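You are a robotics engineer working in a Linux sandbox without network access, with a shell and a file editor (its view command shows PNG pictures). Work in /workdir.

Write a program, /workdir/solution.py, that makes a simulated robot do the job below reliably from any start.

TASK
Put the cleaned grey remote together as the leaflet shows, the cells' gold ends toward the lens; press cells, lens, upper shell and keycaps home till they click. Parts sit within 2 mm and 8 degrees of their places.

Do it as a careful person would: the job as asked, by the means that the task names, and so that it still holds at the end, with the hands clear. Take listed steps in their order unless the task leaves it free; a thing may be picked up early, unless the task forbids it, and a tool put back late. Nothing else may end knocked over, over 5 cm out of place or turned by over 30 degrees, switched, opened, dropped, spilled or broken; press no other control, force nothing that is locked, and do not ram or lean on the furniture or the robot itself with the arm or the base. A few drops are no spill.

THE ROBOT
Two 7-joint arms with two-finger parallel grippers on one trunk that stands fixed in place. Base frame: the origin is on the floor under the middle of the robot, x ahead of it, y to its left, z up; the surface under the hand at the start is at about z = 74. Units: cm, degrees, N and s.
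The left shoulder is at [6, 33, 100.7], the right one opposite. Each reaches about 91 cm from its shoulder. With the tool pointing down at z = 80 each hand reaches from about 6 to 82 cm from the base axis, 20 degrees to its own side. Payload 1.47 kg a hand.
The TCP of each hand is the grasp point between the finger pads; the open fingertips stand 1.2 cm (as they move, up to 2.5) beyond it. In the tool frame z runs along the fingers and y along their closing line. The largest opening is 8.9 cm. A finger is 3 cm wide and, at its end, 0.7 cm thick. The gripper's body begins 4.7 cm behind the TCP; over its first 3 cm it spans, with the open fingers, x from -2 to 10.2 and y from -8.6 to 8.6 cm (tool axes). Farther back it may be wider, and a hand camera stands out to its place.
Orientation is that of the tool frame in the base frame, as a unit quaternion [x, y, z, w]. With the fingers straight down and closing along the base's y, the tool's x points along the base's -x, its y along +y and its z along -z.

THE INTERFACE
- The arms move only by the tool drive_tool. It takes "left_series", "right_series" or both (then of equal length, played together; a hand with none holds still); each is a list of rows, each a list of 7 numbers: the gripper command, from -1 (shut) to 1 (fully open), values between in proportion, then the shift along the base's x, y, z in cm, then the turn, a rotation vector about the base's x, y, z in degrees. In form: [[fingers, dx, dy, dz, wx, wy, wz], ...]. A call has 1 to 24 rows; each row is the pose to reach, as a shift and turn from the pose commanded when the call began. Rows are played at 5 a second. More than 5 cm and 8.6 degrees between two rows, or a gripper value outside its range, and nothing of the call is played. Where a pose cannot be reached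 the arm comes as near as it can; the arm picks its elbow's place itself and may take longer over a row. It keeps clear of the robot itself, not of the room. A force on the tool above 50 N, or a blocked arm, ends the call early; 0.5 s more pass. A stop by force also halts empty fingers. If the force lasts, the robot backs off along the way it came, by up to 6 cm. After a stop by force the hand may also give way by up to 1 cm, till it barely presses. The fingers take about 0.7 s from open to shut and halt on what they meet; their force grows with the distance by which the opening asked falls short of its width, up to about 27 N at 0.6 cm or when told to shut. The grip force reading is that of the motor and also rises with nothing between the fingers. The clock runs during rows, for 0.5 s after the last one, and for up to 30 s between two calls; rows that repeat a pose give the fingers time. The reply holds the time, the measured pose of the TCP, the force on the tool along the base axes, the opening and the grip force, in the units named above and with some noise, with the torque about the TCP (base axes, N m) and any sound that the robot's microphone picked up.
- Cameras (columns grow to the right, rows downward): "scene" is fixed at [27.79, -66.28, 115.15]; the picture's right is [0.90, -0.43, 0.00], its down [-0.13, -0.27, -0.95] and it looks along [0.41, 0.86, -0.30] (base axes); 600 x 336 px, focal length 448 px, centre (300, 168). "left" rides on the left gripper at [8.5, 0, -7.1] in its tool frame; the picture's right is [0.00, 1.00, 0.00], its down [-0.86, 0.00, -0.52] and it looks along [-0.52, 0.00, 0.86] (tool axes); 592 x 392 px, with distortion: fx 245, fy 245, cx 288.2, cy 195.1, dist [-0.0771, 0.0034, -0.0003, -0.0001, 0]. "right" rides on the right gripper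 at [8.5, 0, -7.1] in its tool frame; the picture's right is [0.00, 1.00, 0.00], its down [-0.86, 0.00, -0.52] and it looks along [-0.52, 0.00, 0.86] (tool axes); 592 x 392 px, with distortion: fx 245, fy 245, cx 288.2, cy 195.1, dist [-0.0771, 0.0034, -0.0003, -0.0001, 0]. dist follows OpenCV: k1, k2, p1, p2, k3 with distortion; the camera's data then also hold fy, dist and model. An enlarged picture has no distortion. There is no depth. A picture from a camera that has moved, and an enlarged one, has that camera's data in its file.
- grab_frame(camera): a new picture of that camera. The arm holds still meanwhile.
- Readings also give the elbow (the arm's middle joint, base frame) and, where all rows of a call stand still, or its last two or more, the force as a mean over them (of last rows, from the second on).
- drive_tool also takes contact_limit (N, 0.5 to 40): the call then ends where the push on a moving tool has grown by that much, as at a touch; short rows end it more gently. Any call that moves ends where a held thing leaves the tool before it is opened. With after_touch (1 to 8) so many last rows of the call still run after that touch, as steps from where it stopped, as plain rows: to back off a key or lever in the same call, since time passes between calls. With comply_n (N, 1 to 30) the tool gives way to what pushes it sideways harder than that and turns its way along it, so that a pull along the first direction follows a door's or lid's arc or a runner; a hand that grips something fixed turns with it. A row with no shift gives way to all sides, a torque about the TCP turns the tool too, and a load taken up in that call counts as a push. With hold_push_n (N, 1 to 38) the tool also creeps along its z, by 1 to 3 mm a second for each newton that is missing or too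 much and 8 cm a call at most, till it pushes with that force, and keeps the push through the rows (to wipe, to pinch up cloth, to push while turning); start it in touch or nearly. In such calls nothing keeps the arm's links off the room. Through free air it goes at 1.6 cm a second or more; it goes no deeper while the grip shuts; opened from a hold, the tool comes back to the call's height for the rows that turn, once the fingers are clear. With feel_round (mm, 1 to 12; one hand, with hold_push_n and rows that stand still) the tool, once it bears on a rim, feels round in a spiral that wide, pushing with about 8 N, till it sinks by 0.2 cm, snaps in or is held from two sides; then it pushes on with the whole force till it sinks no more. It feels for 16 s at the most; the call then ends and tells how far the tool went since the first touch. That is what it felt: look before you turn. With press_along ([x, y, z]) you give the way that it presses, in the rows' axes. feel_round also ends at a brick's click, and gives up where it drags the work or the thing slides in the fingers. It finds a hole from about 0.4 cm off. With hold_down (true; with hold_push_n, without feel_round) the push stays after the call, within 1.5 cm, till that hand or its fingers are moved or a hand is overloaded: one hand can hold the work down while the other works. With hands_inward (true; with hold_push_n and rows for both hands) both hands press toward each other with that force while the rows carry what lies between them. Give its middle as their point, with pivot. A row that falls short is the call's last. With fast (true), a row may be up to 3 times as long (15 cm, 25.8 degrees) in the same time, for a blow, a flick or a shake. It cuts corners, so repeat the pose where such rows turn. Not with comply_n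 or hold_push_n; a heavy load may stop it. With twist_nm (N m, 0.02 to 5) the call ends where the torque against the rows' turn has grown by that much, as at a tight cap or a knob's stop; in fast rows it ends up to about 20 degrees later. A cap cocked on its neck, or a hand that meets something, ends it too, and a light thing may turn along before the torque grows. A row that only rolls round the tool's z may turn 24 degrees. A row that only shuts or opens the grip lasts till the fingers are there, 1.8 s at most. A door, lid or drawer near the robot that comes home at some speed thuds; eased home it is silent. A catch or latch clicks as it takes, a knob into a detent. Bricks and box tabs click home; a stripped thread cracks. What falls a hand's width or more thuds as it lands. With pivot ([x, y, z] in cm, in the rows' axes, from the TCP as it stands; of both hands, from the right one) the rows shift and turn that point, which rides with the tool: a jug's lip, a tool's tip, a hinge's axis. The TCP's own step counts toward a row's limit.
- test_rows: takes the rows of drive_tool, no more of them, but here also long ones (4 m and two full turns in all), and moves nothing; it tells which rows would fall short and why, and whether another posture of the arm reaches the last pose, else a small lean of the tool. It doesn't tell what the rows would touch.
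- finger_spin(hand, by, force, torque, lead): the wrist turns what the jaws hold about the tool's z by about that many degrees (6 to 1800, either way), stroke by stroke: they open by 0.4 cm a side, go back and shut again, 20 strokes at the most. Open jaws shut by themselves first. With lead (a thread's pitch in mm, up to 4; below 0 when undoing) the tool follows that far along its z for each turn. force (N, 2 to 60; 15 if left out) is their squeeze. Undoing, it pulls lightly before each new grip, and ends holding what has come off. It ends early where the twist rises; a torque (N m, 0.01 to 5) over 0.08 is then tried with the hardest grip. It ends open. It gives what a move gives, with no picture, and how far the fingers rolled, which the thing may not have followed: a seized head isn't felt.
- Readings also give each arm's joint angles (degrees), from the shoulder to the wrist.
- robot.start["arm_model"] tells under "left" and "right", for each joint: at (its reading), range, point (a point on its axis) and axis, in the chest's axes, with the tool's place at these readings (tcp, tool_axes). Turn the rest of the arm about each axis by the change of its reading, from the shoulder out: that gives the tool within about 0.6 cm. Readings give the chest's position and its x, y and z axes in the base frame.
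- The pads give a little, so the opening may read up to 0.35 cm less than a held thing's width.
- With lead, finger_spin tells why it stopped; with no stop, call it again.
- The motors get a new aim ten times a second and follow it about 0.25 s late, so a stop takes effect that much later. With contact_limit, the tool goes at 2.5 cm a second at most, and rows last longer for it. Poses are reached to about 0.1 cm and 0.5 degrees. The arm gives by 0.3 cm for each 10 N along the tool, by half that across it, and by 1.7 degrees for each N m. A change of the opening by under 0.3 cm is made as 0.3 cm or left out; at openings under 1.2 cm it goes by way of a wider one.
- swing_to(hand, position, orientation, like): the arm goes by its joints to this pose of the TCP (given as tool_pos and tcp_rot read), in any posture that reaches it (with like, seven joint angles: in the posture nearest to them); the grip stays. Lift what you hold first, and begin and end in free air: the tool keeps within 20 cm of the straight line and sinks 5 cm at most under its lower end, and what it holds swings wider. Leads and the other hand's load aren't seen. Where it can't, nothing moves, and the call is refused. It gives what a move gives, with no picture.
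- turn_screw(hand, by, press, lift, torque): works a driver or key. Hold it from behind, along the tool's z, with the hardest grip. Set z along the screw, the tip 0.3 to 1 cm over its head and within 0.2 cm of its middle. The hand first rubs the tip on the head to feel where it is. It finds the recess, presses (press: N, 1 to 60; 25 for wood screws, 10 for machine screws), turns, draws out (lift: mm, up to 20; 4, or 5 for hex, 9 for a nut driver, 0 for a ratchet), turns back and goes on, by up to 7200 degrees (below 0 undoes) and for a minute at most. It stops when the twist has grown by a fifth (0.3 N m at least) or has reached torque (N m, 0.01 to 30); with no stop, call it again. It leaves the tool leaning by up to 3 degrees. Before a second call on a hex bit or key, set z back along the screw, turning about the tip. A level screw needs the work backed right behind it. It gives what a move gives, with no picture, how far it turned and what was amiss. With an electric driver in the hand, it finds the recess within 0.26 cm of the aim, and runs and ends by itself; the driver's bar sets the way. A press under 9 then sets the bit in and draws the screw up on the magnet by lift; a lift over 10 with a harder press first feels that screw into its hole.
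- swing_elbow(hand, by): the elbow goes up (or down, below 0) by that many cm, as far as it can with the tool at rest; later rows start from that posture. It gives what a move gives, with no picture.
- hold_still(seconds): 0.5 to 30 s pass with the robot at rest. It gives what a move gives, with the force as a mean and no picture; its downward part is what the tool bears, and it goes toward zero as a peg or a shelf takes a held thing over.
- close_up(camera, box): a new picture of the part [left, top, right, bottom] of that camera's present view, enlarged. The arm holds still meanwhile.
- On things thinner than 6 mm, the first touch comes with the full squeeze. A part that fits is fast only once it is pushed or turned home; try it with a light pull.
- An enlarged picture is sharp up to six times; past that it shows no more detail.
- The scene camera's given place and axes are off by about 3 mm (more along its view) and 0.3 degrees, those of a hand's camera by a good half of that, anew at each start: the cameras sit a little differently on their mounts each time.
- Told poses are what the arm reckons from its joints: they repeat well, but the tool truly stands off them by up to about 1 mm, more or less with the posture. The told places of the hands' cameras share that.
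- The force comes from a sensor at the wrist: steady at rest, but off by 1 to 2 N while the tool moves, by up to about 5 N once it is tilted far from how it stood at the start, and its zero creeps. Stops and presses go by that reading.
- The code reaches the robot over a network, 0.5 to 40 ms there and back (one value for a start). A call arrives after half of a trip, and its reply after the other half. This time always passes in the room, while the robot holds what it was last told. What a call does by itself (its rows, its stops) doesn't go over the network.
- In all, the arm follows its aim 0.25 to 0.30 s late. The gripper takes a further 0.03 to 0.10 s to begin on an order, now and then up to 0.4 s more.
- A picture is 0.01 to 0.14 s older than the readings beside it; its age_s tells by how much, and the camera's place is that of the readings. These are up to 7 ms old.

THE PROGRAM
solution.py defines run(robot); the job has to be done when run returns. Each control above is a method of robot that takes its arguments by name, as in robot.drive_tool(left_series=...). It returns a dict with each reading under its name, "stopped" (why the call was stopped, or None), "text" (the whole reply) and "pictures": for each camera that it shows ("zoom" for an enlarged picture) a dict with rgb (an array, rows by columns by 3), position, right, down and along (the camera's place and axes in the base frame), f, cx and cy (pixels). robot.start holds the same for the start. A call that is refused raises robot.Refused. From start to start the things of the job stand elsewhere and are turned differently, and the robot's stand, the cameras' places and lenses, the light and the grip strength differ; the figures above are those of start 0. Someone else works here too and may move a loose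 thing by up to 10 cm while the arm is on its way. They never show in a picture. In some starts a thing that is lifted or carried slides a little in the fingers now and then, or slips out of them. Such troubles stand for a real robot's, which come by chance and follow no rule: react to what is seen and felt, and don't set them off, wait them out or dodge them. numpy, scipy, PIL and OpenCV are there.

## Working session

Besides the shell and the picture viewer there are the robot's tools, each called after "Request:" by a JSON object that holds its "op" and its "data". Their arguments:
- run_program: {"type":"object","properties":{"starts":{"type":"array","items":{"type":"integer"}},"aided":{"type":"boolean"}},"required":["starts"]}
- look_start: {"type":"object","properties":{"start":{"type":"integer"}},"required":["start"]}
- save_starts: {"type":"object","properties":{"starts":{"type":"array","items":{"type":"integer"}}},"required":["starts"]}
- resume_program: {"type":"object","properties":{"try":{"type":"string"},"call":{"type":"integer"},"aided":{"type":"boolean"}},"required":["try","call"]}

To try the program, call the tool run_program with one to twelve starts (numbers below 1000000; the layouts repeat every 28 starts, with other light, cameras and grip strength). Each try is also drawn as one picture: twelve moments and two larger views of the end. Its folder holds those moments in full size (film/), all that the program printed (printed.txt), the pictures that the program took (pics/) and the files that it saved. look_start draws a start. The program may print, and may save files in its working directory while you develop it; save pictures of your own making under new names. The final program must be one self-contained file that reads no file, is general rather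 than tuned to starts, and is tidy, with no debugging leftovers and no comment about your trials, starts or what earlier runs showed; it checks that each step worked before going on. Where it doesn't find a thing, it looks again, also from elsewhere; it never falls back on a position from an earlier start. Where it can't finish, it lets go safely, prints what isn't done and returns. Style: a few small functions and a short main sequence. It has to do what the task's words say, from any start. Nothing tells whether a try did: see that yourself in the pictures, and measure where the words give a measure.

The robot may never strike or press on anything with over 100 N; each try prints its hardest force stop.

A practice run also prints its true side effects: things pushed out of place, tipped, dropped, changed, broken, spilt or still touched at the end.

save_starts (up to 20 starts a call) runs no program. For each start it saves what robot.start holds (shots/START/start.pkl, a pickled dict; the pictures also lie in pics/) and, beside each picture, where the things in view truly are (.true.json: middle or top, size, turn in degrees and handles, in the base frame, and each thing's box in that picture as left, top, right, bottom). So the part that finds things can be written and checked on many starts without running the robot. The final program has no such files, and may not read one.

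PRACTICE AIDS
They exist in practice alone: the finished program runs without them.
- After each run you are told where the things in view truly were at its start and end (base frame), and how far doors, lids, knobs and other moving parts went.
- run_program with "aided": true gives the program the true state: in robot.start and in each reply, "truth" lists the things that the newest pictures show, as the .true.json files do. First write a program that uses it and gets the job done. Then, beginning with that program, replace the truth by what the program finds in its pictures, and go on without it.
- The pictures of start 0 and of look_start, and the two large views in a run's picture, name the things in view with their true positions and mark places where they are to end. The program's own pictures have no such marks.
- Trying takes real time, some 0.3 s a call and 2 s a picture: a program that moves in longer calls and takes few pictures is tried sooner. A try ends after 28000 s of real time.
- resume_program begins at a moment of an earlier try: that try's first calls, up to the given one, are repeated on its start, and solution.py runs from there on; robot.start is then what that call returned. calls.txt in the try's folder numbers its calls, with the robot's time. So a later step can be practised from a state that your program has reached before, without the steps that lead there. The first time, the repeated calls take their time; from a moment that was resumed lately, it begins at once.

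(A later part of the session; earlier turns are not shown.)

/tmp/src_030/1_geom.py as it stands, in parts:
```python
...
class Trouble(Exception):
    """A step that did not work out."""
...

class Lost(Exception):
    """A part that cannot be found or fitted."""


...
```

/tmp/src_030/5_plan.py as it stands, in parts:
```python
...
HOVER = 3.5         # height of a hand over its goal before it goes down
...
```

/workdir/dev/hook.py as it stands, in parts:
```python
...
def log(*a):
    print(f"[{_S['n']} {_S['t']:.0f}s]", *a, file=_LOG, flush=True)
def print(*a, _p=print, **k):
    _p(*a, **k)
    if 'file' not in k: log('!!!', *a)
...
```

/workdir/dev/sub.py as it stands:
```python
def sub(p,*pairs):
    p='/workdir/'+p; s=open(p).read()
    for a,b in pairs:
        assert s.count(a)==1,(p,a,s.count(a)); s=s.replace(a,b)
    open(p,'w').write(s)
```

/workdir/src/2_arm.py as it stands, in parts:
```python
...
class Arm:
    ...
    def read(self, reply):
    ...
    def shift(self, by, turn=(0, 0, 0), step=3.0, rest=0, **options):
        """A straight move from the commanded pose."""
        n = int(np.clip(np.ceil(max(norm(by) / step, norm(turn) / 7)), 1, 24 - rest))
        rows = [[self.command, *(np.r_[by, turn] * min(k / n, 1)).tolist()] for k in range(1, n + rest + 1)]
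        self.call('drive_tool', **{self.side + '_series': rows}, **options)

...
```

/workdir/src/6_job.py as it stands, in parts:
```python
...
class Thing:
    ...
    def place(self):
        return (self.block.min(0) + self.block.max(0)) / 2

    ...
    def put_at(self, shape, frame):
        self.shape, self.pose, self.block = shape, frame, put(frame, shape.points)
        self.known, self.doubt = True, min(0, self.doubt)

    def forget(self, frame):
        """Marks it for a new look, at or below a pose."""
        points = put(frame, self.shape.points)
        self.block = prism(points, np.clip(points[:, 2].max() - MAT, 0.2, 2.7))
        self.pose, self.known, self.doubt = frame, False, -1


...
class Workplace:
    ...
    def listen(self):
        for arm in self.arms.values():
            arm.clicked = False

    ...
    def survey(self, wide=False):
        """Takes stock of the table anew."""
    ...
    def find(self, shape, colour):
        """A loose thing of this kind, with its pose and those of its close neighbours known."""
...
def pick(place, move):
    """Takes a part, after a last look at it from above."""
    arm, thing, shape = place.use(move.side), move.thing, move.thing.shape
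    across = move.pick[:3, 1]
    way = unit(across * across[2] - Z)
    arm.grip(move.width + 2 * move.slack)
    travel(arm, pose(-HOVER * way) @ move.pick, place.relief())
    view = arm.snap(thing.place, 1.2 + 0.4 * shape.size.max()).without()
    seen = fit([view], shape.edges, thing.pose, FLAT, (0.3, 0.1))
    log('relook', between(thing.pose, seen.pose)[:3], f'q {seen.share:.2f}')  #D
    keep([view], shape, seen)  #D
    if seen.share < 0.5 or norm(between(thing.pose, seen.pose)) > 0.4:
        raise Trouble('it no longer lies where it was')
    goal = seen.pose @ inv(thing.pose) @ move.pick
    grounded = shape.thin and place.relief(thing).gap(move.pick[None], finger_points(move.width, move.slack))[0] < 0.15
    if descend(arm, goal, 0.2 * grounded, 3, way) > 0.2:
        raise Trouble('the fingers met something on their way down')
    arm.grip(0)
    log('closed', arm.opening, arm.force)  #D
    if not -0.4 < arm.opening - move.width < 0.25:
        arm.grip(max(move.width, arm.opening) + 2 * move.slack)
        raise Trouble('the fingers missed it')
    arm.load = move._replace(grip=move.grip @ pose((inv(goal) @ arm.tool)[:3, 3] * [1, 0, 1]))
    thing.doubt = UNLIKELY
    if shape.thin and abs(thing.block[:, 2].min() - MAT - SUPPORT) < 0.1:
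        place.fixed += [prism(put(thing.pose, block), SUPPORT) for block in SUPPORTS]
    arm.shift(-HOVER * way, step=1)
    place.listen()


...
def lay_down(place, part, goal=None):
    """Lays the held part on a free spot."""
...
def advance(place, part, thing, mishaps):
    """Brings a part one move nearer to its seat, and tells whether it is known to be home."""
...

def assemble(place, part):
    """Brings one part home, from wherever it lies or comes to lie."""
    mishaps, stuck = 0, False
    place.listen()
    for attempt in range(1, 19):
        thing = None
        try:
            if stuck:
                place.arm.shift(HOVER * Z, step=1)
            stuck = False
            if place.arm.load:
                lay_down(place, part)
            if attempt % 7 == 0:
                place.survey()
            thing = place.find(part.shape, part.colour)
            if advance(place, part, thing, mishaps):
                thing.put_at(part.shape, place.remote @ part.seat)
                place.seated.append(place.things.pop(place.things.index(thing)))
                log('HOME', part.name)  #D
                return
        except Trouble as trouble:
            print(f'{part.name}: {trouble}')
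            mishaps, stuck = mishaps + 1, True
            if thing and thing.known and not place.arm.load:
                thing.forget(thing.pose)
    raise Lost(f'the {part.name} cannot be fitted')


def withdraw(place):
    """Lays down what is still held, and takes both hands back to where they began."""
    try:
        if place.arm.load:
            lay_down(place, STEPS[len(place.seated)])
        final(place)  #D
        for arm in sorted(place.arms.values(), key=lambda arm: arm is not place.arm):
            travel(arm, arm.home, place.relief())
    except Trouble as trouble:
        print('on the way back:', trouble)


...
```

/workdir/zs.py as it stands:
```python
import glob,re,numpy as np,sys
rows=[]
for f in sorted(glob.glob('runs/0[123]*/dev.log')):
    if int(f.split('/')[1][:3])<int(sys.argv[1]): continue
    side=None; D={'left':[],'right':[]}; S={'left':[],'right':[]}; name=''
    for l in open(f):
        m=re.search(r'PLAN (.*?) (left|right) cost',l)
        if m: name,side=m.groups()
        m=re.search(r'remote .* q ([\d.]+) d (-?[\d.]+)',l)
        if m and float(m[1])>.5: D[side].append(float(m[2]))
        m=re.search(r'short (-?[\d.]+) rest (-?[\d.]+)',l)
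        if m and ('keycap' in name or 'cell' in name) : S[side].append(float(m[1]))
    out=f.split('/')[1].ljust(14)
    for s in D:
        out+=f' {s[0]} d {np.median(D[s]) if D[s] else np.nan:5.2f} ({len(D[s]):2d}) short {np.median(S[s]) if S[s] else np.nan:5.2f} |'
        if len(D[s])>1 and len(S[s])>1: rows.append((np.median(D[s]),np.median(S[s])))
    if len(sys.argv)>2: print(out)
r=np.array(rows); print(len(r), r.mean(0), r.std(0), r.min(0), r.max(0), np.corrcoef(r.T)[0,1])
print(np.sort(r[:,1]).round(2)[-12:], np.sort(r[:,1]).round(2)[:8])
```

```bash
cd /workdir && grep -H "droop" runs/033*/dev.log | sed 's/runs.033_//;s/.dev.log//'; python3 zs.py 33 v; python3 lg.py 033; grep -n -A42 "PLAN circuit board" runs/033_start2000/dev.log | cut -c1-150 | head -64
```

```text
start1009:[64 66s] droop left 0.002 True tilt 0
start1009:[76 83s] droop right 0.382 True tilt 0
start1011:[64 65s] droop left 0.054 True tilt 0
start1011:[73 81s] droop right 0.069 True tilt 30
start2000:[67 63s] droop left 0.064 True tilt 0
start2000:[77 80s] droop right 0.079 True tilt 30
start2001:[67 68s] droop left 0.03 True tilt 30
start2001:[79 87s] droop right -0.105 True tilt 0
033_start1009  l d  0.01 ( 2) short   nan | r d -0.03 (14) short  0.03 |
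033_start1011  l d  0.02 (14) short  0.04 | r d  0.04 ( 2) short  0.03 |
033_start2000  l d  0.00 (18) short  0.03 | r d -0.05 ( 2) short  0.03 |
033_start2001  l d  0.08 ( 3) short   nan | r d  0.06 (13) short  0.06 |
6 [0.00666667 0.03416667] [0.03670453 0.01057381] [-0.05   0.025] [0.06  0.055] 0.5833158765153225
[0.02 0.02 0.03 0.03 0.04 0.06] [0.02 0.02 0.03 0.03 0.04 0.06]
== 033_start1009
[89]  n 2 tilt 1 q 0.90 ev 200 158 truth dark red lens [61.4, -31.3, 75.6] err [0.14 -0.08 -0.25] tilt 0 0
[131]  n 2 tilt 89 q 0.84 ev 312 -46 truth black and gold cell [69.7, -37.0, 74.5] err [0.22 -0.06 0.02] tilt 0 90
[131] PLAN cell right cost 11.8 w 4.35 direct False [-0.6 0. 2.13] tilts 0 0
[230] big [15. 4.4 0.2] [57.26 13.12 75.62] q 0.80 ev 381 148 truth green circuit board [57.0, 13.0, 75.7] err [0.28 0.12 -0. ] tilt 0 0
[260] big [15. 4.4 0.2] [57.33 -4.93 76.5 ] q 0.81 ev 392 169 truth green circuit board [57.1, -5.0, 76.5] err [0.23 0.07 0. ] tilt 0 1
[398]  n 2 tilt 0 q 0.86 ev 318 257 truth round red [49.0, -17.5, 75.5] err [0.22 0.04 0.05] tilt 0 0
[648]  n 2 tilt 0 q 0.90 ev 288 213 truth round white [54.5, -26.0, 75.5] err [0.23 -0.03 0.05] tilt 0 0
[689]  n 2 tilt 0 q 0.88 ev 325 259 truth round white [67.3, -13.7, 75.5] err [0.22 0.06 0.05] tilt 0 0
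[730]  n 2 tilt 0 q 0.91 ev 306 235 truth round white [49.0, -13.0, 75.5] err [0.21 0.07 0.05] tilt 0 0
[777] !!! seated 16 calls 777 robot s 966 real s 1325
== 033_start1011
[174] PLAN lens right cost 24.6 w 2.0 direct False [-1. -0. 2.27] tilts 0 62
[202] PLAN lens right cost 15.1 w 2.0 direct False [-1. 0. 2.5] tilts 7 62
[477] PLAN green keycap right cost 14.8 w 3.6 direct False [-1. -0. 1.98] tilts 0 62
[831] !!! seated 16 calls 831 robot s 1086 real s 1395
== 033_start2000
[184] in hand [-0.05 -0.03 0.08] q 0.80 [-0.14 -0.03 0.19] pitch 0.2 q 0.87
[224] !!! circuit board: the fingers missed it
[240] !!! circuit board: the fingers met something on their way down
[256] !!! circuit board: the fingers met something on their way down
[272] !!! circuit board: the fingers met something on their way down
[279] !!! DRAG green [61.93 32.7 75.7 ] [-2.94 -0.59 0. ]
[366] survey
[404] survey
[937] !!! seated 16 calls 937 robot s 1112 real s 1419
== 033_start2001
[172] PLAN lens right cost 12.2 w 0.8 direct False [0. 0. 2.7] tilts 2 15
[436] absent green [60.1 12.98 75.62]
[755] PLAN white keycap right cost 16.0 w 1.6 direct False [-0.6 0. 2.42] tilts 45 15
[756] !!! white keycap: no clear way for the right arm
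[763] PLAN white keycap right cost 15.6 w 1.6 direct False [-0.6 0. 2.42] tilts 45 15
[834] !!! seated 16 calls 834 robot s 1041 real s 1425
61:[212 258s] PLAN circuit board left cost 2.5 w 4.400000000000002 direct True [-0.   -0.    2.04] tilts 0 0
62-[216 262s] remote [-0.01  0.06  0.  ] [0.   0.   0.03] q 0.72 d 0.01
63-[219 265s] relook [ 0.15  0.01 -0.  ] q 0.77
64-[222 271s] descend [0.04 0.02 0.13] [-0.1  0.6  0.7] stopped in row 15 (left hand): the force on the tool changed by as much as was asked; the comm
65-[223 272s] closed 0.0 [-0.1  0.2  6.1]
66-[224 274s] !!! circuit board: the fingers missed it
67-[231 281s] big [15.   4.4  0.2] [61.96 32.73 75.74] q 0.81 ev 370 138
68-[231 281s]    truth green circuit board [62.0, 32.7, 75.7] err [-0.06  0.03  0.  ] tilt 0 0
69:[231 281s] PLAN circuit board left cost 1.7 w 4.400000000000002 direct True [-6.    0.    2.04] tilts 0 0
70-[234 284s] remote [0.   0.03 0.  ] [ 0.   -0.    0.01] q 0.72 d 0.03
71-[237 287s] relook [ 0.08 -0.04 -0.  ] q 0.74
72-[240 292s] descend [ 0.04 -0.02  0.86] [-0.4  0.7  0.7] stopped in row 9 (left hand): the force on the tool changed by as much as was asked; the co
73-[240 292s] !!! circuit board: the fingers met something on their way down
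74-[247 298s] big [15.   4.4  0.2] [61.93 32.71 75.65] q 0.82 ev 403 173
75-[247 298s]    truth green circuit board [62.0, 32.7, 75.7] err [-0.07  0.02 -0.  ] tilt 0 0
76:[247 298s] PLAN circuit board left cost 1.9 w 4.400000000000002 direct True [-0.   -0.    2.04] tilts 0 0
77-[250 302s] remote [-0.02  0.07  0.  ] [-0.    0.    0.05] q 0.73 d 0.02
78-[253 304s] relook [ 0.1   0.01 -0.  ] q 0.77
79-[256 310s] descend [-0.01  0.    0.9 ] [-0.2  0.7  0.4] stopped in row 9 (left hand): the force on the tool changed by as much as was asked; the co
80-[256 310s] !!! circuit board: the fingers met something on their way down
81-[263 317s] big [15.   4.4  0.2] [61.96 32.73 75.67] q 0.79 ev 372 147
82-[263 317s]    truth green circuit board [62.0, 32.7, 75.7] err [-0.04  0.02 -0.  ] tilt 0 0
83:[263 317s] PLAN circuit board left cost -2.9 w 4.400000000000002 direct True [ 6.   -0.    2.04] tilts 0 0
84-[266 320s] remote [-0.02  0.1   0.  ] [-0.   -0.    0.03] q 0.75 d 0.01
85-[269 322s] relook [ 0.05 -0.01 -0.  ] q 0.77
86-[272 327s] descend [0.01 0.01 0.88] [-0.5  0.7  0.7] stopped in row 9 (left hand): the force on the tool changed by as much as was asked; the comma
87-[272 327s] !!! circuit board: the fingers met something on their way down
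88-[279 333s] big [15.   4.4  0.2] [61.93 32.7  75.64] q 0.81 ev 382 132
89-[279 333s]    truth green circuit board [62.0, 32.7, 75.7] err [-0.07  0.   -0.  ] tilt 0 0
90-[279 333s] !!! DRAG green [61.93 32.7  75.7 ] [-2.94 -0.59  0.  ]
91-[286 344s] descend [ 0.04  0.02 -0.04] [-0.5  0.8  0.4] stopped in row 16 (left hand): the force on the tool changed by as much as was asked; the c
92-[287 345s] drag [-0.94 -0.19  0.01] [1.3 0.2 2.4]
93-[288 346s] drag [-1.83 -0.43  0.  ] [1.1 0.1 3.3]
94-[289 348s] drag [-2.94 -0.62  0.01] [0.3 1.  4.3]
95-[296 354s] big [15.   4.4  0.2] [59.43 32.14 75.63] q 0.79 ev 369 136
96-[296 354s]    truth green circuit board [59.5, 32.1, 75.7] err [-0.06  0.03 -0.  ] tilt 0 0
97-[302 360s] big [17.6  5.8  1.5] [64.53 26.68 75.65] q 0.85 ev 544 199
98-[302 360s]    truth upper remote shell [64.5, 26.6, 75.6] err [0.03 0.08 0.05] tilt 0 0
99:[302 360s] PLAN circuit board left cost -9.3 w 4.400000000000002 direct True [ 6.   -0.    2.04] tilts 0 0
100-[306 366s] remote [-0.01  0.04 -0.  ] [-0.   -0.    0.05] q 0.76 d -0.00
101-[309 369s] relook [ 0.02  0.02 -0.  ] q 0.78
102-[312 376s] descend [-0.05  0.04  0.02] [-0.6  0.8  0.1] None
103-[313 377s] closed 4.39 [-0.8  1.1  2.3]
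104-[321 389s] in hand [ 0.04 -0.    0.05] q 0.75 [ 0.04 -0.    0.12] pitch 0.2 q 0.75
105-[324 396s] descend [ 0.08 -0.02  0.13] [-0.6  0.6  0.6] stopped in row 18 (left hand): the force on the tool changed by as much as was asked; the 
106-[324 396s] short 0.13 rest 0.12
107-[366 432s] region [ 88.09 -47.34  75.2 ] {'any': 88, 'teal': 0, 'wood': 0, 'green': 0, 'cream': 86, 'grey': 0}
108-[366 432s] region [88.28 18.37 75.2 ] {'any': 826, 'teal': 4, 'wood': 5, 'green': 14, 'cream': 117, 'grey': 749}
109-[366 432s] region [61.98 15.11 75.2 ] {'any': 127, 'teal': 0, 'wood': 0, 'green': 72, 'cream': 3, 'grey': 40}
110-[366 432s] region [64.59 26.65 75.2 ] {'any': 107, 'teal': 0, 'wood': 0, 'green': 0, 'cream': 1, 'grey': 104}
111-[366 432s] region [61.95 41.27 75.2 ] {'any': 72, 'teal': 0, 'wood': 0, 'green': 0, 'cream': 70, 'grey': 2}
112-[366 432s] spots grey[64.6 26.6]0.0 cream[62.  41.2]0.1 black[59.1 -1.4]0.3 black[57.5 33.1]0.5 black[66.3 33.1]0.5 blue[66.8  3.6]0.9 green[70.8 
113-[404 465s] region [ 87.8  -47.25  75.2 ] {'any': 87, 'teal': 0, 'wood': 0, 'green': 0, 'cream': 86, 'grey': 0}
114-[404 465s] region [88.14 18.7  75.2 ] {'any': 819, 'teal': 4, 'wood': 5, 'green': 11, 'cream': 129, 'grey': 751}
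115-[404 465s] region [61.96 15.1  75.2 ] {'any': 128, 'teal': 0, 'wood': 0, 'green': 73, 'cream': 3, 'grey': 41}
116-[404 465s] region [64.55 26.64 75.2 ] {'any': 106, 'teal': 0, 'wood': 0, 'green': 0, 'cream': 0, 'grey': 103}
117-[404 465s] region [61.95 41.26 75.2 ] {'any': 71, 'teal': 0, 'wood': 0, 'green': 0, 'cream': 69, 'grey': 3}
118-[404 465s] spots grey[64.6 26.6]0.0 cream[61.9 41.2]0.0 black[59.1 -1.4]0.3 black[66.3 33.1]0.5 black[57.5 33.1]0.5 blue[66.8  3.6]0.9 green[70.8 
119-[410 472s] big [15.   4.4  0.2] [62.03 15.02 76.5 ] q 0.79 ev 371 136
120-[410 472s]    truth green circuit board [62.1, 14.9, 76.5] err [-0.07  0.12 -0.  ] tilt 0 1
121-[410 472s] in seat? [ 0.04  0.01 -0.07] [0.05 0.04 0.06]
122-[410 472s] HOME circuit board
123-[416 477s] big [15.   4.4  0.3] [61.92 41.04 75.8 ] q 0.80 ev 330 95
124-[416 477s]    truth cream key mat [62.0, 41.0, 75.7] err [-0.09  0.04  0.05] tilt 0 0
```

```bash
cd /workdir && python3 - <<'E'
exec(open('dev/sub.py').read())
sub('src/1_geom.py',
("""class Lost(Exception):""","""class Obstacle(Trouble):
    \"\"\"A touch where nothing was known to be.\"\"\"


class Lost(Exception):"""))
sub('src/6_job.py',
("raise Trouble('the fingers met something on their way down')","raise Obstacle('the fingers met something on their way down')"),
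("""    mishaps, stuck = 0, False
    place.listen()
    for attempt in range(1, 19):
        thing = None
        try:
            if stuck:
                place.arm.shift(HOVER * Z, step=1)
            stuck = False
            if place.arm.load:
                lay_down(place, part)
            if attempt % 7 == 0:
                place.survey()
""","""    mishaps = []
    place.listen()
    for attempt in range(1, 19):
        thing = None
        try:
            if stuck:
                place.arm.shift(HOVER * Z, step=1)
            stuck = False
            if place.arm.load:
                lay_down(place, part)
            if attempt % 7 == 0:
                place.survey()
"""))
s=open('src/6_job.py').read()
a=s.index('def assemble'); b=s.index('def withdraw')
s=s[:a]+'''def assemble(place, part):
    """Brings one part home, from wherever it lies or comes to lie."""
    mishaps, latest = 0, None
    place.listen()
    for attempt in range(1, 19):
        thing = None
        try:
            if latest:
                place.arm.shift(HOVER * Z, step=1)
            if place.arm.load:
                lay_down(place, part)
            if attempt % 7 == 0 or isinstance(latest, Obstacle):
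                place.survey()
            thing, latest = place.find(part.shape, part.colour), None
            if advance(place, part, thing, mishaps):
                thing.put_at(part.shape, place.remote @ part.seat)
                place.seated.append(place.things.pop(place.things.index(thing)))
                log('HOME', part.name)  #D
                return
        except Trouble as trouble:
            print(f'{part.name}: {trouble}')
            mishaps, latest = mishaps + 1, trouble
            if thing and thing.known and not place.arm.load:
                thing.forget(thing.pose)
    raise Lost(f'the {part.name} cannot be fitted')


'''+s[b:]
open('src/6_job.py','w').write(s)
E
./build.sh dev/far.py
```

```text
1583 solution.py
```

Request:
{"op": "run_program", "data": {"starts": [2002,2003,2004,2005,2006,2007], "aided": true}}

```text
start 2002: the program ran to its end; ended at 1679 s after 1389 calls; force stops 0; side effects: none; picture: runs/034_start2002/film.png
truly, at the start (base frame, cm): green circuit board middle [62.0, 23.0, 75.7], turned -90.0 degrees; cream key mat middle [62.0, 31.0, 75.7], turned -90.0 degrees; black and gold cell middle [71.2, -25.6, 75.4], turned -2.0 degrees; black and gold cell middle [65.2, -24.0, 75.4], turned 131.0 degrees; dark red lens middle [72.1, -19.4, 75.3], turned 51.0 degrees; upper remote shell middle [62.0, 14.8, 75.6], turned -90.0 degrees; round red keycap middle [54.0, -7.5, 75.5], turned -90.0 degrees; round black keycap middle [59.0, -11.5, 75.5], turned -90.0 degrees; long blue keycap middle [73.2, -8.2, 75.5], turned -10.0 degrees; long green keycap middle [53.9, -24.9, 75.5], turned 3.0 degrees; square orange keycap middle [54.0, -16.0, 75.5], turned -90.0 degrees; square yellow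 keycap middle [59.0, -3.0, 75.5], turned -90.0 degrees; round white keycap middle [54.0, -3.0, 75.5], turned -90.0 degrees; round white keycap middle [63.2, -7.0, 75.5], turned -90.0 degrees; round white keycap middle [59.5, -16.0, 75.5], turned -90.0 degrees; round white keycap middle [67.9, -19.6, 75.5], turned -86.0 degrees
truly, at the end (base frame, cm): green circuit board middle [61.9, 5.0, 76.5], turned -90.0 degrees; cream key mat middle [61.9, 5.0, 76.7], turned -90.0 degrees; black and gold cell middle [59.0, 3.9, 75.7], turned -90.0 degrees; black and gold cell middle [59.0, 6.1, 75.7], turned -90.0 degrees; upper remote shell middle [62.0, 5.0, 76.9], turned -90.0 degrees; round red keycap middle [68.9, 6.4, 77.9], turned -63.0 degrees; round black keycap middle [68.9, 3.6, 77.9], turned -84.0 degrees; long blue keycap middle [65.2, 6.4, 77.9], turned -90.0 degrees; long green keycap middle [65.2, 3.6, 77.9], turned 90.0 degrees; square orange keycap middle [61.1, 6.4, 77.9], turned -1.0 degrees; square yellow keycap middle [61.1, 3.6, 77.9], turned -91.0 degrees; round white keycap middle [55.5, 3.6, 77.9], turned -87.0 degrees; round white keycap middle [58.3, 6.4, 77.9], turned -81.0 degrees; round white keycap middle [58.3, 3.6, 77.9], turned 151.0 degrees; round white keycap middle [55.5, 6.4, 77.9], turned -76.0 degrees; lower remote shell middle [62.0, 5.0, 75.9], turned -90.0 degrees
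blue keycap: it has shifted in the fingers
orange keycap: injected
white keycap: injected
white keycap: injected
seated 16 calls 1389 robot s 1679 real s 2114

start 2003: the program ran to its end; ended at 1598 s after 1305 calls; force stops 0; side effects: none; picture: runs/034_start2003/film.png
truly, at the start (base frame, cm): green circuit board middle [57.0, 28.0, 75.7], turned -90.0 degrees; cream key mat middle [57.0, 36.0, 75.7], turned -90.0 degrees; black and gold cell middle [52.4, -20.7, 75.4], turned -54.0 degrees; black and gold cell middle [60.6, -17.9, 75.4], turned 46.0 degrees; dark red lens middle [46.5, -22.3, 74.4], turned 159.0 degrees; upper remote shell middle [57.0, 19.8, 75.6], turned -90.0 degrees; round red keycap middle [49.0, -2.5, 75.5], turned -90.0 degrees; round black keycap middle [54.0, -6.5, 75.5], turned -90.0 degrees; long blue keycap middle [67.6, -16.3, 75.5], turned -176.0 degrees; long green keycap middle [68.1, -2.3, 75.5], turned 26.0 degrees; square orange keycap middle [49.0, -11.0, 75.5], turned -90.0 degrees; square yellow keycap middle [54.0, 2.0, 75.5], turned -90.0 degrees; round white keycap middle [49.0, 2.0, 75.5], turned -90.0 degrees; round white keycap middle [58.2, -2.0, 75.5], turned -90.0 degrees; round white keycap middle [54.5, -11.0, 75.5], turned -90.0 degrees; round white keycap middle [71.2, -20.4, 74.6], turned 13.0 degrees
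truly, at the end (base frame, cm): green circuit board middle [57.0, 10.0, 76.5], turned -90.0 degrees; cream key mat middle [56.9, 9.9, 76.7], turned -90.0 degrees; black and gold cell middle [54.0, 11.1, 75.7], turned -90.0 degrees; black and gold cell middle [54.0, 8.9, 75.7], turned -90.0 degrees; dark red lens middle [65.4, 10.0, 75.6], turned -89.0 degrees; upper remote shell middle [57.0, 10.0, 76.9], turned -90.0 degrees; round red keycap middle [63.9, 11.4, 77.9], turned -160.0 degrees; round black keycap middle [63.9, 8.6, 77.9], turned -79.0 degrees; long blue keycap middle [60.2, 11.4, 77.9], turned -91.0 degrees; long green keycap middle [60.2, 8.6, 77.9], turned 89.0 degrees; square orange keycap middle [56.1, 11.4, 77.9], turned -90.0 degrees; square yellow keycap middle [56.1, 8.6, 77.9], turned 180.0 degrees; round white keycap middle [50.5, 8.6, 77.9], turned -115.0 degrees; round white keycap middle [53.3, 11.4, 77.9], turned -109.0 degrees; round white keycap middle [53.3, 8.6, 77.9], turned 166.0 degrees; round white keycap middle [50.5, 11.4, 77.9], turned -128.0 degrees
red keycap: injected
yellow keycap: injected
white keycap: injected
seated 16 calls 1305 robot s 1598 real s 2014

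start 2004: the program ran to its end; ended at 1536 s after 1255 calls; force stops 0; side effects: none; picture: runs/034_start2004/film.png
truly, at the start (base frame, cm): green circuit board middle [62.0, 13.0, 75.7], turned -90.0 degrees; cream key mat middle [62.0, 21.0, 75.7], turned -90.0 degrees; black and gold cell middle [57.7, -33.2, 75.4], turned -143.0 degrees; black and gold cell middle [70.2, -12.3, 75.4], turned -46.0 degrees; dark red lens middle [52.8, -35.9, 75.3], turned 153.0 degrees; upper remote shell middle [62.0, 4.8, 75.6], turned -90.0 degrees; round red keycap middle [54.0, -17.5, 75.5], turned -90.0 degrees; round black keycap middle [59.0, -21.5, 75.5], turned -90.0 degrees; long blue keycap middle [71.8, -17.4, 75.5], turned -117.0 degrees; long green keycap middle [73.3, -29.4, 75.5], turned 82.0 degrees; square orange keycap middle [54.0, -26.0, 75.5], turned -90.0 degrees; square yellow keycap middle [59.0, -13.0, 75.5], turned -90.0 degrees; round white keycap middle [54.0, -13.0, 75.5], turned -90.0 degrees; round white keycap middle [63.2, -17.0, 75.5], turned -90.0 degrees; round white keycap middle [59.5, -26.0, 75.5], turned -90.0 degrees; round white keycap middle [66.0, -34.3, 75.5], turned -157.0 degrees
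truly, at the end (base frame, cm): green circuit board middle [62.0, -5.1, 76.5], turned -90.0 degrees; cream key mat middle [61.9, -5.1, 76.7], turned -90.0 degrees; black and gold cell middle [59.0, -6.1, 75.7], turned -90.0 degrees; black and gold cell middle [59.0, -3.9, 75.7], turned -90.0 degrees; dark red lens middle [70.4, -5.0, 75.6], turned -92.0 degrees; upper remote shell middle [62.0, -5.0, 76.9], turned -90.0 degrees; round red keycap middle [68.9, -3.6, 77.9], turned -97.0 degrees; round black keycap middle [68.9, -6.4, 77.9], turned -68.0 degrees; long blue keycap middle [65.2, -3.6, 77.9], turned -90.0 degrees; long green keycap middle [65.2, -6.4, 77.9], turned 90.0 degrees; square orange keycap middle [61.1, -3.6, 77.9], turned 180.0 degrees; square yellow keycap middle [61.1, -6.4, 77.9], turned -91.0 degrees; round white keycap middle [55.5, -3.6, 77.9], turned 25.0 degrees; round white keycap middle [58.3, -3.6, 77.9], turned -89.0 degrees; round white keycap middle [58.3, -6.4, 77.9], turned -81.0 degrees; round white keycap middle [55.5, -6.4, 77.9], turned -141.0 degrees
lens: injected
orange keycap: injected
orange keycap: it does not go into its seat
white keycap: injected
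seated 16 calls 1255 robot s 1536 real s 2054

start 2005: the program ran to its end; ended at 1485 s after 1224 calls; force stops 0; side effects: none; picture: runs/034_start2005/film.png
truly, at the start (base frame, cm): green circuit board middle [62.0, 28.0, 75.7], turned -90.0 degrees; cream key mat middle [62.0, 36.0, 75.7], turned -90.0 degrees; black and gold cell middle [72.9, -3.4, 75.4], turned 75.0 degrees; black and gold cell middle [54.7, -19.4, 75.4], turned -94.0 degrees; dark red lens middle [49.5, -18.5, 75.0], turned -176.0 degrees; upper remote shell middle [62.0, 19.8, 75.6], turned -90.0 degrees; round red keycap middle [54.0, -2.5, 75.5], turned -90.0 degrees; round black keycap middle [59.0, -6.5, 75.5], turned -90.0 degrees; long blue keycap middle [67.6, -10.5, 75.7], turned 130.0 degrees; long green keycap middle [64.9, -19.0, 75.5], turned -106.0 degrees; square orange keycap middle [54.0, -11.0, 75.5], turned -90.0 degrees; square yellow keycap middle [59.0, 2.0, 75.5], turned -90.0 degrees; round white keycap middle [54.0, 2.0, 75.5], turned -90.0 degrees; round white keycap middle [63.2, -2.0, 75.5], turned -90.0 degrees; round white keycap middle [59.5, -11.0, 75.5], turned -90.0 degrees; round white keycap middle [60.3, -17.2, 75.5], turned 127.0 degrees
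truly, at the end (base frame, cm): green circuit board middle [61.9, 10.0, 76.5], turned -90.0 degrees; cream key mat middle [61.9, 10.0, 76.7], turned -90.0 degrees; black and gold cell middle [59.0, 8.9, 75.7], turned -90.0 degrees; black and gold cell middle [59.0, 11.1, 75.7], turned -90.0 degrees; dark red lens middle [70.4, 10.0, 75.6], turned -91.0 degrees; upper remote shell middle [62.0, 10.0, 76.9], turned -90.0 degrees; round red keycap middle [68.9, 11.3, 77.9], turned -67.0 degrees; round black keycap middle [68.9, 8.5, 77.9], turned -72.0 degrees; long blue keycap middle [65.2, 11.3, 77.9], turned 90.0 degrees; long green keycap middle [65.2, 8.5, 77.9], turned 90.0 degrees; square orange keycap middle [61.1, 11.4, 77.9], turned -90.0 degrees; square yellow keycap middle [61.1, 8.6, 77.9], turned -1.0 degrees; round white keycap middle [58.3, 11.4, 77.9], turned -74.0 degrees; round white keycap middle [58.3, 8.6, 77.9], turned -166.0 degrees; round white keycap middle [55.5, 11.4, 77.9], turned -94.0 degrees; round white keycap middle [55.5, 8.6, 77.9], turned 125.0 degrees
lens: injected
green keycap: injected
white keycap: injected
seated 16 calls 1223 robot s 1484 real s 1898

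start 2006: the program ran to its end; ended at 1685 s after 1353 calls; force stops 0; side effects: none; picture: runs/034_start2006/film.png
truly, at the start (base frame, cm): green circuit board middle [57.0, 23.0, 75.7], turned -90.0 degrees; cream key mat middle [57.0, 31.0, 75.7], turned -90.0 degrees; black and gold cell middle [67.3, -14.0, 75.4], turned 4.0 degrees; black and gold cell middle [59.4, -29.4, 74.5], turned 118.0 degrees; dark red lens middle [69.9, -21.1, 74.4], turned 112.0 degrees; upper remote shell middle [57.0, 14.8, 75.6], turned -90.0 degrees; round red keycap middle [49.0, -7.5, 75.5], turned -90.0 degrees; round black keycap middle [54.0, -11.5, 75.5], turned -90.0 degrees; long blue keycap middle [57.8, -21.9, 75.5], turned -161.0 degrees; long green keycap middle [45.9, -27.3, 74.6], turned 100.0 degrees; square orange keycap middle [49.0, -16.0, 75.5], turned -90.0 degrees; square yellow keycap middle [54.0, -3.0, 75.5], turned -90.0 degrees; round white keycap middle [49.0, -3.0, 75.5], turned -90.0 degrees; round white keycap middle [58.2, -7.0, 75.5], turned -90.0 degrees; round white keycap middle [54.5, -16.0, 75.5], turned -90.0 degrees; round white keycap middle [63.6, -20.2, 75.5], turned 24.0 degrees
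truly, at the end (base frame, cm): green circuit board middle [56.9, 5.0, 76.5], turned -90.0 degrees; cream key mat middle [57.0, 4.9, 76.7], turned -90.0 degrees; black and gold cell middle [54.0, 6.1, 75.7], turned -90.0 degrees; black and gold cell middle [54.0, 3.9, 75.7], turned -90.0 degrees; upper remote shell middle [57.0, 5.0, 76.9], turned -90.0 degrees; round red keycap middle [63.9, 6.4, 77.9], turned -6.0 degrees; round black keycap middle [63.9, 3.6, 77.9], turned -79.0 degrees; long blue keycap middle [60.2, 6.4, 77.9], turned -90.0 degrees; long green keycap middle [60.2, 3.6, 77.9], turned 88.0 degrees; square orange keycap middle [56.1, 6.4, 77.9], turned -90.0 degrees; square yellow keycap middle [56.1, 3.6, 77.9], turned -90.0 degrees; round white keycap middle [53.3, 3.6, 77.9], turned -103.0 degrees; round white keycap middle [53.3, 6.4, 77.9], turned 120.0 degrees; round white keycap middle [50.5, 6.4, 77.9], turned -92.0 degrees; round white keycap middle [50.5, 3.6, 77.9], turned 116.0 degrees; lower remote shell middle [57.0, 5.0, 75.9], turned -90.0 degrees
lens: the fingers met something on their way down
red keycap: injected
white keycap: injected
white keycap: injected
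seated 16 calls 1353 robot s 1684 real s 2138

start 2007: the program ran to its end; ended at 977 s after 800 calls; force stops 1, the hardest at 50 N; side effects: none; picture: runs/034_start2007/film.png
truly, at the start (base frame, cm): green circuit board middle [62.0, 23.0, 75.7], turned -90.0 degrees; cream key mat middle [62.0, 31.0, 75.7], turned -90.0 degrees; black and gold cell middle [50.8, -25.1, 75.4], turned -121.0 degrees; black and gold cell middle [63.0, -21.3, 75.4], turned 82.0 degrees; dark red lens middle [68.6, -6.9, 75.3], turned -173.0 degrees; upper remote shell middle [62.0, 14.8, 75.6], turned -90.0 degrees; round red keycap middle [54.0, -7.5, 75.5], turned -90.0 degrees; round black keycap middle [59.0, -11.5, 75.5], turned -90.0 degrees; long blue keycap middle [70.9, -13.6, 75.5], turned 5.0 degrees; long green keycap middle [68.4, -27.1, 74.6], turned -93.0 degrees; square orange keycap middle [54.0, -16.0, 75.5], turned -90.0 degrees; square yellow keycap middle [59.0, -3.0, 75.5], turned -90.0 degrees; round white keycap middle [54.0, -3.0, 75.5], turned -90.0 degrees; round white keycap middle [63.2, -7.0, 75.5], turned -90.0 degrees; round white keycap middle [59.5, -16.0, 75.5], turned -90.0 degrees; round white keycap middle [74.8, -26.8, 74.6], turned -103.0 degrees
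truly, at the end (base frame, cm): green circuit board middle [62.0, 23.0, 75.7], turned -90.0 degrees; cream key mat middle [62.0, 31.0, 75.7], turned -90.0 degrees; black and gold cell middle [59.0, 6.1, 75.7], turned -90.0 degrees; black and gold cell middle [40.3, 11.8, 74.5], turned 154.0 degrees; dark red lens middle [68.6, -6.9, 75.3], turned -173.0 degrees; upper remote shell middle [62.0, 14.8, 75.6], turned -90.0 degrees; round red keycap middle [54.0, -7.5, 75.5], turned -90.0 degrees; round black keycap middle [59.0, -11.5, 75.5], turned -90.0 degrees; long blue keycap middle [70.9, -13.6, 75.5], turned 5.0 degrees; long green keycap middle [68.4, -27.1, 74.6], turned -93.0 degrees; square orange keycap middle [54.0, -16.0, 75.5], turned -90.0 degrees; square yellow keycap middle [59.0, -3.0, 75.5], turned -90.0 degrees; round white keycap middle [54.0, -3.0, 75.5], turned -90.0 degrees; round white keycap middle [63.2, -7.0, 75.5], turned -90.0 degrees; round white keycap middle [59.5, -16.0, 75.5], turned -90.0 degrees; round white keycap middle [74.8, -26.8, 74.6], turned -103.0 degrees
cell: injected
cell: the fingers missed it
cell: it slipped out of the fingers
cell: the fingers missed it
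cell: it slipped out of the fingers
cell: the fingers missed it
cell: the fingers missed it
cell: the fingers missed it
the cell cannot be fitted; not done: cell, lens, circuit board, key mat, upper shell, black keycap, red keycap, green keycap, blue keycap, yellow keycap, orange keycap, white keycap, white keycap, white keycap, white keycap
seated 1 calls 800 robot s 977 real s 1057
```

```bash
cd /workdir && python3 lg.py 034_start2007; grep -h "!!! K\|droop\|FAR" runs/034*/dev.log | cut -c1-170; sed -n '/FAR/,$p' runs/034_start2007/dev.log | grep -v "region\|spots" | cut -c1-135 | head -90
```

```text
== 034_start2007
[0] !!! K {'left': -0.0005533939578640477, 'right': -0.005640256089534747} {1, 11, 13}
[83]  n 2 tilt 90 q 0.83 ev 266 -40 truth black and gold cell [50.8, -25.1, 75.4] err [-0.07 -0.08 -0.35] tilt 0 90
[135] !!! FAR cell [30.07 11.69 74.49] [-31.97 6.81 0. ]
[144] !!! cell: injected
[148] absent gold [63.16 -21.48 75.42]
[188] survey
[206] absent gold [60.62 1.42 78.77]
[264] survey
[344] survey
[361] PLAN cell right cost 11.1 w 4.35 direct False [0. -0. 2.13] tilts 0 8
[375] !!! cell: the fingers missed it
[382] PLAN cell right cost 10.6 w 4.35 direct False [1. -0. 2.13] tilts 0 15
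[394] STOP drive_tool stopped in row 2 (right hand): the held thing left the tool; the commanded pose is now the measured one
[394] !!! cell: it slipped out of the fingers
[401] PLAN cell right cost 9.0 w 1.044 direct False [1. 0. 2.64] tilts 15 15
[426] PLAN cell right cost 10.8 w 4.35 direct False [-1.2 -0. 2.13] tilts 0 0
[435] STOP drive_tool stopped in row 2 (right hand): the force on the tool passed its limit at 50 N (the readings are from after the stop); the commanded pose is now the 
[436] !!! cell: the fingers missed it
[443]  n 2 tilt 90 q 0.78 ev 227 -59 truth black and gold cell [38.9, 13.5, 74.5] err [0.13 -0.1 -0.35] tilt 0 90
[443] PLAN cell right cost 11.9 w 4.35 direct False [-1.2 -0. 2.28] tilts 0 38
[498] survey
[513] PLAN cell left cost 2.7 w 1.044 direct False [-1.2 0. 2.04] tilts 0 0
[535] PLAN cell left cost 3.4 w 1.044 direct False [-1. 0. 2.64] tilts 15 15
[557] PLAN cell left cost 5.1 w 4.35 direct False [1. -0. 2.28] tilts 0 15
[567] STOP drive_tool stopped in row 3 (left hand): the held thing left the tool; the commanded pose is now the measured one
[567] !!! cell: it slipped out of the fingers
[574] PLAN cell right cost 1.3 w 1.044 direct False [-1.2 0. 2.71] tilts 15 15
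[585] !!! cell: the fingers missed it
[592]  n 2 tilt 90 q 0.82 ev 288 119 truth black and gold cell [42.5, 15.7, 74.5] err [0.11 -0.08 -0.41] tilt 13 90
[592] PLAN cell left cost 1.0 w 4.35 direct False [-1.2 0. 2.35] tilts 0 8
[618] PLAN cell left cost 3.4 w 1.044 direct False [-1.2 0. 2.71] tilts 15 15
[628] !!! cell: the fingers missed it
[635]  n 2 tilt 90 q 0.86 ev 296 -32 truth black and gold cell [39.9, 15.2, 74.5] err [-0.04 0.09 -0.34] tilt 45 90
[635] PLAN cell right cost -1.3 w 4.35 direct False [1. -0. 2.5] tilts 15 15
[649] !!! cell: the fingers missed it
[690] survey
[705] !!! DRAG gold [39.46 14.44 74.52] [2.5 -0. 0. ]
[721] !!! DRAG gold [40.65 14.08 74.52] [2.5 0. 0. ]
[737] !!! DRAG gold [41.7 13.62 74.52] [2.5 -0. 0. ]
[755] PLAN cell right cost 6.0 w 1.044 direct False [1. 0. 2.64] tilts 15 15
[780]  n 2 tilt 89 q 0.79 ev 278 -48 truth black and gold cell [39.6, 12.1, 74.5] err [0.09 -0.07 -0.34] tilt 45 89
[780] !!! DRAG gold [39.69 12.03 74.16] [2.5 0. 0. ]
[793] !!! the cell cannot be fitted; not done: cell, lens, circuit board, key mat, upper shell, black keycap, red keycap, green keycap, blue keycap, yellow keycap, orange
[800] !!! seated 1 calls 800 robot s 977 real s 1057
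[0 0s] !!! K {'left': -0.002536526397740111, 'right': 0.00048490811066962455} {11, 13, 15}
[64 66s] droop left -0.273 True tilt 0
[73 82s] droop right 0.048 True tilt 0
[644 801s] !!! FAR orange keycap [38.4  -7.05 74.9 ] [-23.64 -11.99   0.  ]
[799 984s] !!! FAR white keycap [34.12 45.65 74.9 ] [-27.92  40.71   0.  ]
[1130 1380s] !!! FAR white keycap [33.48 39.67 74.9 ] [-28.57  34.73   0.  ]
[0 0s] !!! K {'left': -0.0010177148964005149, 'right': 0.003375686195918432} {10, 13, 7}
[64 63s] droop left -0.028 True tilt 0
[74 80s] droop right 0.347 True tilt 0
[407 525s] !!! FAR red keycap [28.1  -4.78 74.9 ] [-28.92 -14.86   0.  ]
[671 824s] !!! FAR yellow keycap [31.76 -8.29 74.9 ] [-25.26 -18.37   0.  ]
[940 1133s] !!! FAR white keycap [ 34.17 -40.38  74.9 ] [-22.85 -50.45   0.  ]
[0 0s] !!! K {'left': -0.002686832826088437, 'right': 0.002550581655619751} {2, 11, 14}
[64 68s] droop left -0.186 True tilt 0
[76 88s] droop right 0.171 True tilt 0
[187 233s] !!! FAR lens [ 39.21 -38.38  74.9 ] [-22.8  -33.35   0.  ]
[652 809s] !!! FAR orange keycap [33.03 -0.83 74.9 ] [-28.97   4.2    0.  ]
[980 1195s] !!! FAR white keycap [29.85 20.68 74.9 ] [-32.15  25.71   0.  ]
[0 0s] !!! K {'left': -0.00217941864002853, 'right': -0.00028695004180750907} {8, 2, 13}
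[66 69s] droop left -0.167 True tilt 0
[75 85s] droop right 0.207 True tilt 30
[214 275s] !!! FAR lens [67.62 59.24 74.9 ] [ 5.48 49.23  0.  ]
[685 826s] !!! FAR green keycap [ 31.74 -13.02  74.9 ] [-30.4  -23.04   0.  ]
[1025 1237s] !!! FAR white keycap [ 57.16 -41.66  74.9 ] [ -4.98 -51.67   0.  ]
[0 0s] !!! K {'left': -0.004904600229985681, 'right': 0.0036602821258553044} {7, 12, 15}
[64 67s] droop left -0.318 True tilt 0
[74 85s] droop right 0.277 True tilt 0
[471 602s] !!! FAR red keycap [25.52 -7.25 74.9 ] [-31.46 -12.29   0.  ]
[821 1011s] !!! FAR white keycap [30.52  4.35 74.9 ] [-26.45  -0.7    0.  ]
[1266 1560s] !!! FAR white keycap [25.45 15.75 74.9 ] [-31.52  10.71   0.  ]
[0 0s] !!! K {'left': -0.0005533939578640477, 'right': -0.005640256089534747} {1, 11, 13}
[64 64s] droop left 0.408 True tilt 1
[76 82s] droop right -0.029 True tilt 1
[135 164s] !!! FAR cell [30.07 11.69 74.49] [-31.97   6.81   0.  ]
[135 164s] !!! FAR cell [30.07 11.69 74.49] [-31.97   6.81   0.  ]
[142 174s] descend [ 0.02  0.09 -0.  ] [ 0.1 -0.4 -0.1] stopped in row 18 (right hand): the force on the tool changed by as much as was
[144 177s] !!! cell: injected
[148 182s] absent gold [ 63.16 -21.48  75.42]
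[194 225s] small gold [1.04 1.04 4.35] n 2 tilt 146 q 0.30 ev -82 -106
[197 229s] small gold [1.04 1.04 4.35] n 3 tilt 42 q 0.26 ev -236 -246
[203 236s] small gold [1.04 1.04 4.35] n 2 tilt 105 q 0.36 ev -60 -91
[206 242s] absent gold [60.62  1.42 78.77]
[270 298s] small gold [1.04 1.04 4.35] n 2 tilt 113 q 0.41 ev 43 -12
[273 303s] small gold [1.04 1.04 4.35] n 3 tilt 90 q 0.44 ev 81 -70
[281 313s] small gold [1.04 1.04 4.35] n 2 tilt 99 q 0.47 ev 60 -58
[286 320s] small gold [1.04 1.04 4.35] n 3 tilt 109 q 0.44 ev 17 -99
[352 379s] small gold [1.04 1.04 4.35] n 2 tilt 85 q 0.29 ev -142 -158
[355 384s] small gold [1.04 1.04 4.35] n 3 tilt 92 q 0.49 ev 1 -82
[361 393s] small gold [1.04 1.04 4.35] n 2 tilt 90 q 0.90 ev 297 1
[361 393s]    truth black and gold cell [29.8, 11.6, 74.5] err [ 0.04 -0.07  0.02] tilt 0 90
[361 393s] PLAN cell right cost 11.1 w 4.35 direct False [ 0.   -0.    2.13] tilts 0 8
[367 403s] relook [-0.08  0.17 -0.  ] q 0.76
[373 411s] descend [ 0.01  0.01 -0.01] [ 0.4 -0.1 -0.6] None
[374 413s] closed 0.0 [-0.1 -1.2  6.6]
[375 415s] !!! cell: the fingers missed it
[382 422s] small gold [1.04 1.04 4.35] n 2 tilt 89 q 0.75 ev 226 -11
[382 422s]    truth black and gold cell [28.6, 10.7, 74.5] err [0.2  0.04 0.02] tilt 0 90
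[382 422s] PLAN cell right cost 10.6 w 4.35 direct False [ 1.   -0.    2.13] tilts 0 15
[387 428s] relook [-0.23  0.03 -0.  ] q 0.69
[392 436s] descend [0.01 0.01 0.04] [ 0.1 -0.1 -0.8] None
[393 438s] closed 4.28 [ 0.3 -0.3  2.6]
[394 438s]    STOP drive_tool stopped in row 2 (right hand): the held thing left the tool; the commanded pose is now the measured one
[394 438s] !!! cell: it slipped out of the fingers
[401 445s] small gold [1.04 1.04 4.35] n 2 tilt 90 q 0.87 ev 322 -12
[401 445s]    truth black and gold cell [28.3, 10.4, 74.5] err [0.18 0.01 0.02] tilt 0 90
[401 445s] PLAN cell right cost 9.0 w 1.044 direct False [1.   0.   2.64] tilts 15 15
[405 452s] relook [-0.02  0.07 -0.  ] q 0.59
[411 461s] descend [-0.02 -0.06 -0.04] [ 0.4  0.1 -0.5] None
[412 462s] closed 1.0 [ 0.2  0.1 -0.7]
[418 473s] descend [ 0.03 -0.01 -0.09] [ 0.8 -0.1 -0.3] stopped in row 19 (right hand): the force on the tool changed by as much as was
[426 481s] small gold [1.04 1.04 4.35] n 2 tilt 90 q 0.76 ev 260 -3
[426 481s]    truth black and gold cell [39.9, 15.0, 74.5] err [ 0.14 -0.    0.02] tilt 0 90
[426 481s] PLAN cell right cost 10.8 w 4.35 direct False [-1.2  -0.    2.13] tilts 0 0
[430 488s] relook [-0.33  0.04 -0.  ] q 0.64
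[434 495s] descend [ 0.03 -0.11 -0.06] [ 0.6  0.  -0.7] None
[435 496s]    STOP drive_tool stopped in row 2 (right hand): the force on the tool passed its limit at 50 N (the readings are from afte
[435 496s] closed 0.0 [ 0.6 -0.2 -0.5]
[436 497s] !!! cell: the fingers missed it
[443 504s] small gold [1.04 1.04 4.35] n 2 tilt 90 q 0.78 ev 227 -59
[443 504s]    truth black and gold cell [38.9, 13.5, 74.5] err [ 0.13 -0.1  -0.35] tilt 0 90
[443 504s] PLAN cell right cost 11.9 w 4.35 direct False [-1.2  -0.    2.28] tilts 0 38
[446 510s] relook [-0.06  0.02 -0.  ] q 0.77
[449 516s] descend [ 0.06  0.01 -0.05] [ 0.5  0.  -0.6] None
[450 518s] closed 4.44 [ 0.5  0.3 -0.5]
[457 530s] descend [-0.03 -0.06 -0.35] [0.4 0.2 0. ] stopped in row 19 (right hand): the force on the tool changed by as much as was as
[504 575s] small gold [1.04 1.04 4.35] n 2 tilt 90 q 0.29 ev -88 -113
[507 580s] small gold [1.04 1.04 4.35] n 3 tilt 90 q 0.25 ev -254 -262
[513 588s] small gold [1.04 1.04 4.35] n 2 tilt 90 q 0.85 ev 299 -38
[513 588s]    truth black and gold cell [39.9, 15.1, 74.5] err [ 0.06 -0.1   0.02] tilt 30 90
[513 588s] PLAN cell left cost 2.7 w 1.044 direct False [-1.2   0.    2.04] tilts 0 0
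[517 594s] relook [ 0.23 -0.14 -0.  ] q 0.60
[520 600s] descend [0.01 0.03 0.02] [-0.1 -0.5  0.3] None
[521 601s] closed 1.04 [ 0.1 -0.4  0.1]
[527 611s] descend [ 0.04 -0.02 -0.02] [-0.2 -0.2  0.3] stopped in row 18 (left hand): the force on the tool changed by as much as was 
[535 618s] small gold [1.04 1.04 4.35] n 2 tilt 90 q 0.83 ev 272 -48
[535 618s]    truth black and gold cell [39.7, 15.0, 74.5] err [ 0.11 -0.03  0.02] tilt 37 90
[535 618s] PLAN cell left cost 3.4 w 1.044 direct False [-1.    0.    2.64] tilts 15 15
[539 624s] relook [ 0.2  -0.13 -0.  ] q 0.84
[542 630s] descend [-0.    0.01 -0.02] [-0.3 -0.1  0.4] None
[543 631s] closed 0.96 [-0.1 -0.2  0.5]
[549 641s] descend [ 0.01 -0.03 -0.01] [ 0.  -0.2  0.6] stopped in row 18 (left hand): the force on the tool changed by as much as was 
[557 648s] small gold [1.04 1.04 4.35] n 2 tilt 90 q 0.86 ev 325 -11
[557 648s]    truth black and gold cell [42.7, 15.0, 74.5] err [ 0.04 -0.1   0.02] tilt 58 90
[557 648s] PLAN cell left cost 5.1 w 4.35 direct False [ 1.   -0.    2.28] tilts 0 15
[561 656s] relook [ 0.06  0.19 -0.  ] q 0.78
[565 663s] descend [0.03 0.04 0.04] [ 0.  -0.1  0.3] None
[566 664s] closed 4.24 [-1.6  0.6  5. ]
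[567 665s]    STOP drive_tool stopped in row 3 (left hand): the held thing left the tool; the commanded pose is now the measured one
[567 665s] !!! cell: it slipped out of the fingers
[574 672s] small gold [1.04 1.04 4.35] n 2 tilt 90 q 0.75 ev 295 50
[574 672s]    truth black and gold cell [42.2, 15.3, 74.5] err [-0.03 -0.07  0.02] tilt 54 90
[574 672s] PLAN cell right cost 1.3 w 1.044 direct False [-1.2   0.    2.71] tilts 15 15
[580 685s] relook [-0.25  0.06 -0.  ] q 0.53
[583 691s] descend [ 0.05 -0.   -0.02] [ 1.1 -0.1 -0.2] None
[584 692s] closed 0.0 [0.4 0.1 3.3]
[585 693s] !!! cell: the fingers missed it
[592 700s] small gold [1.04 1.04 4.35] n 2 tilt 90 q 0.82 ev 288 119
[592 700s]    truth black and gold cell [42.5, 15.7, 74.5] err [ 0.11 -0.08 -0.41] tilt 13 90
[592 700s] PLAN cell left cost 1.0 w 4.35 direct False [-1.2   0.    2.35] tilts 0 8
[598 711s] relook [-0.11  0.17  0.  ] q 0.78
[603 718s] descend [ 0.06 -0.03  0.03] [ 0.  -0.3  0.2] None
[604 719s] closed 4.44 [-0.1 -0.2  0.4]
[610 731s] descend [ 0.01  0.01 -0.38] [-0.3 -0.3  0.3] None
[618 739s] small gold [1.04 1.04 4.35] n 2 tilt 89 q 0.87 ev 309 32
```

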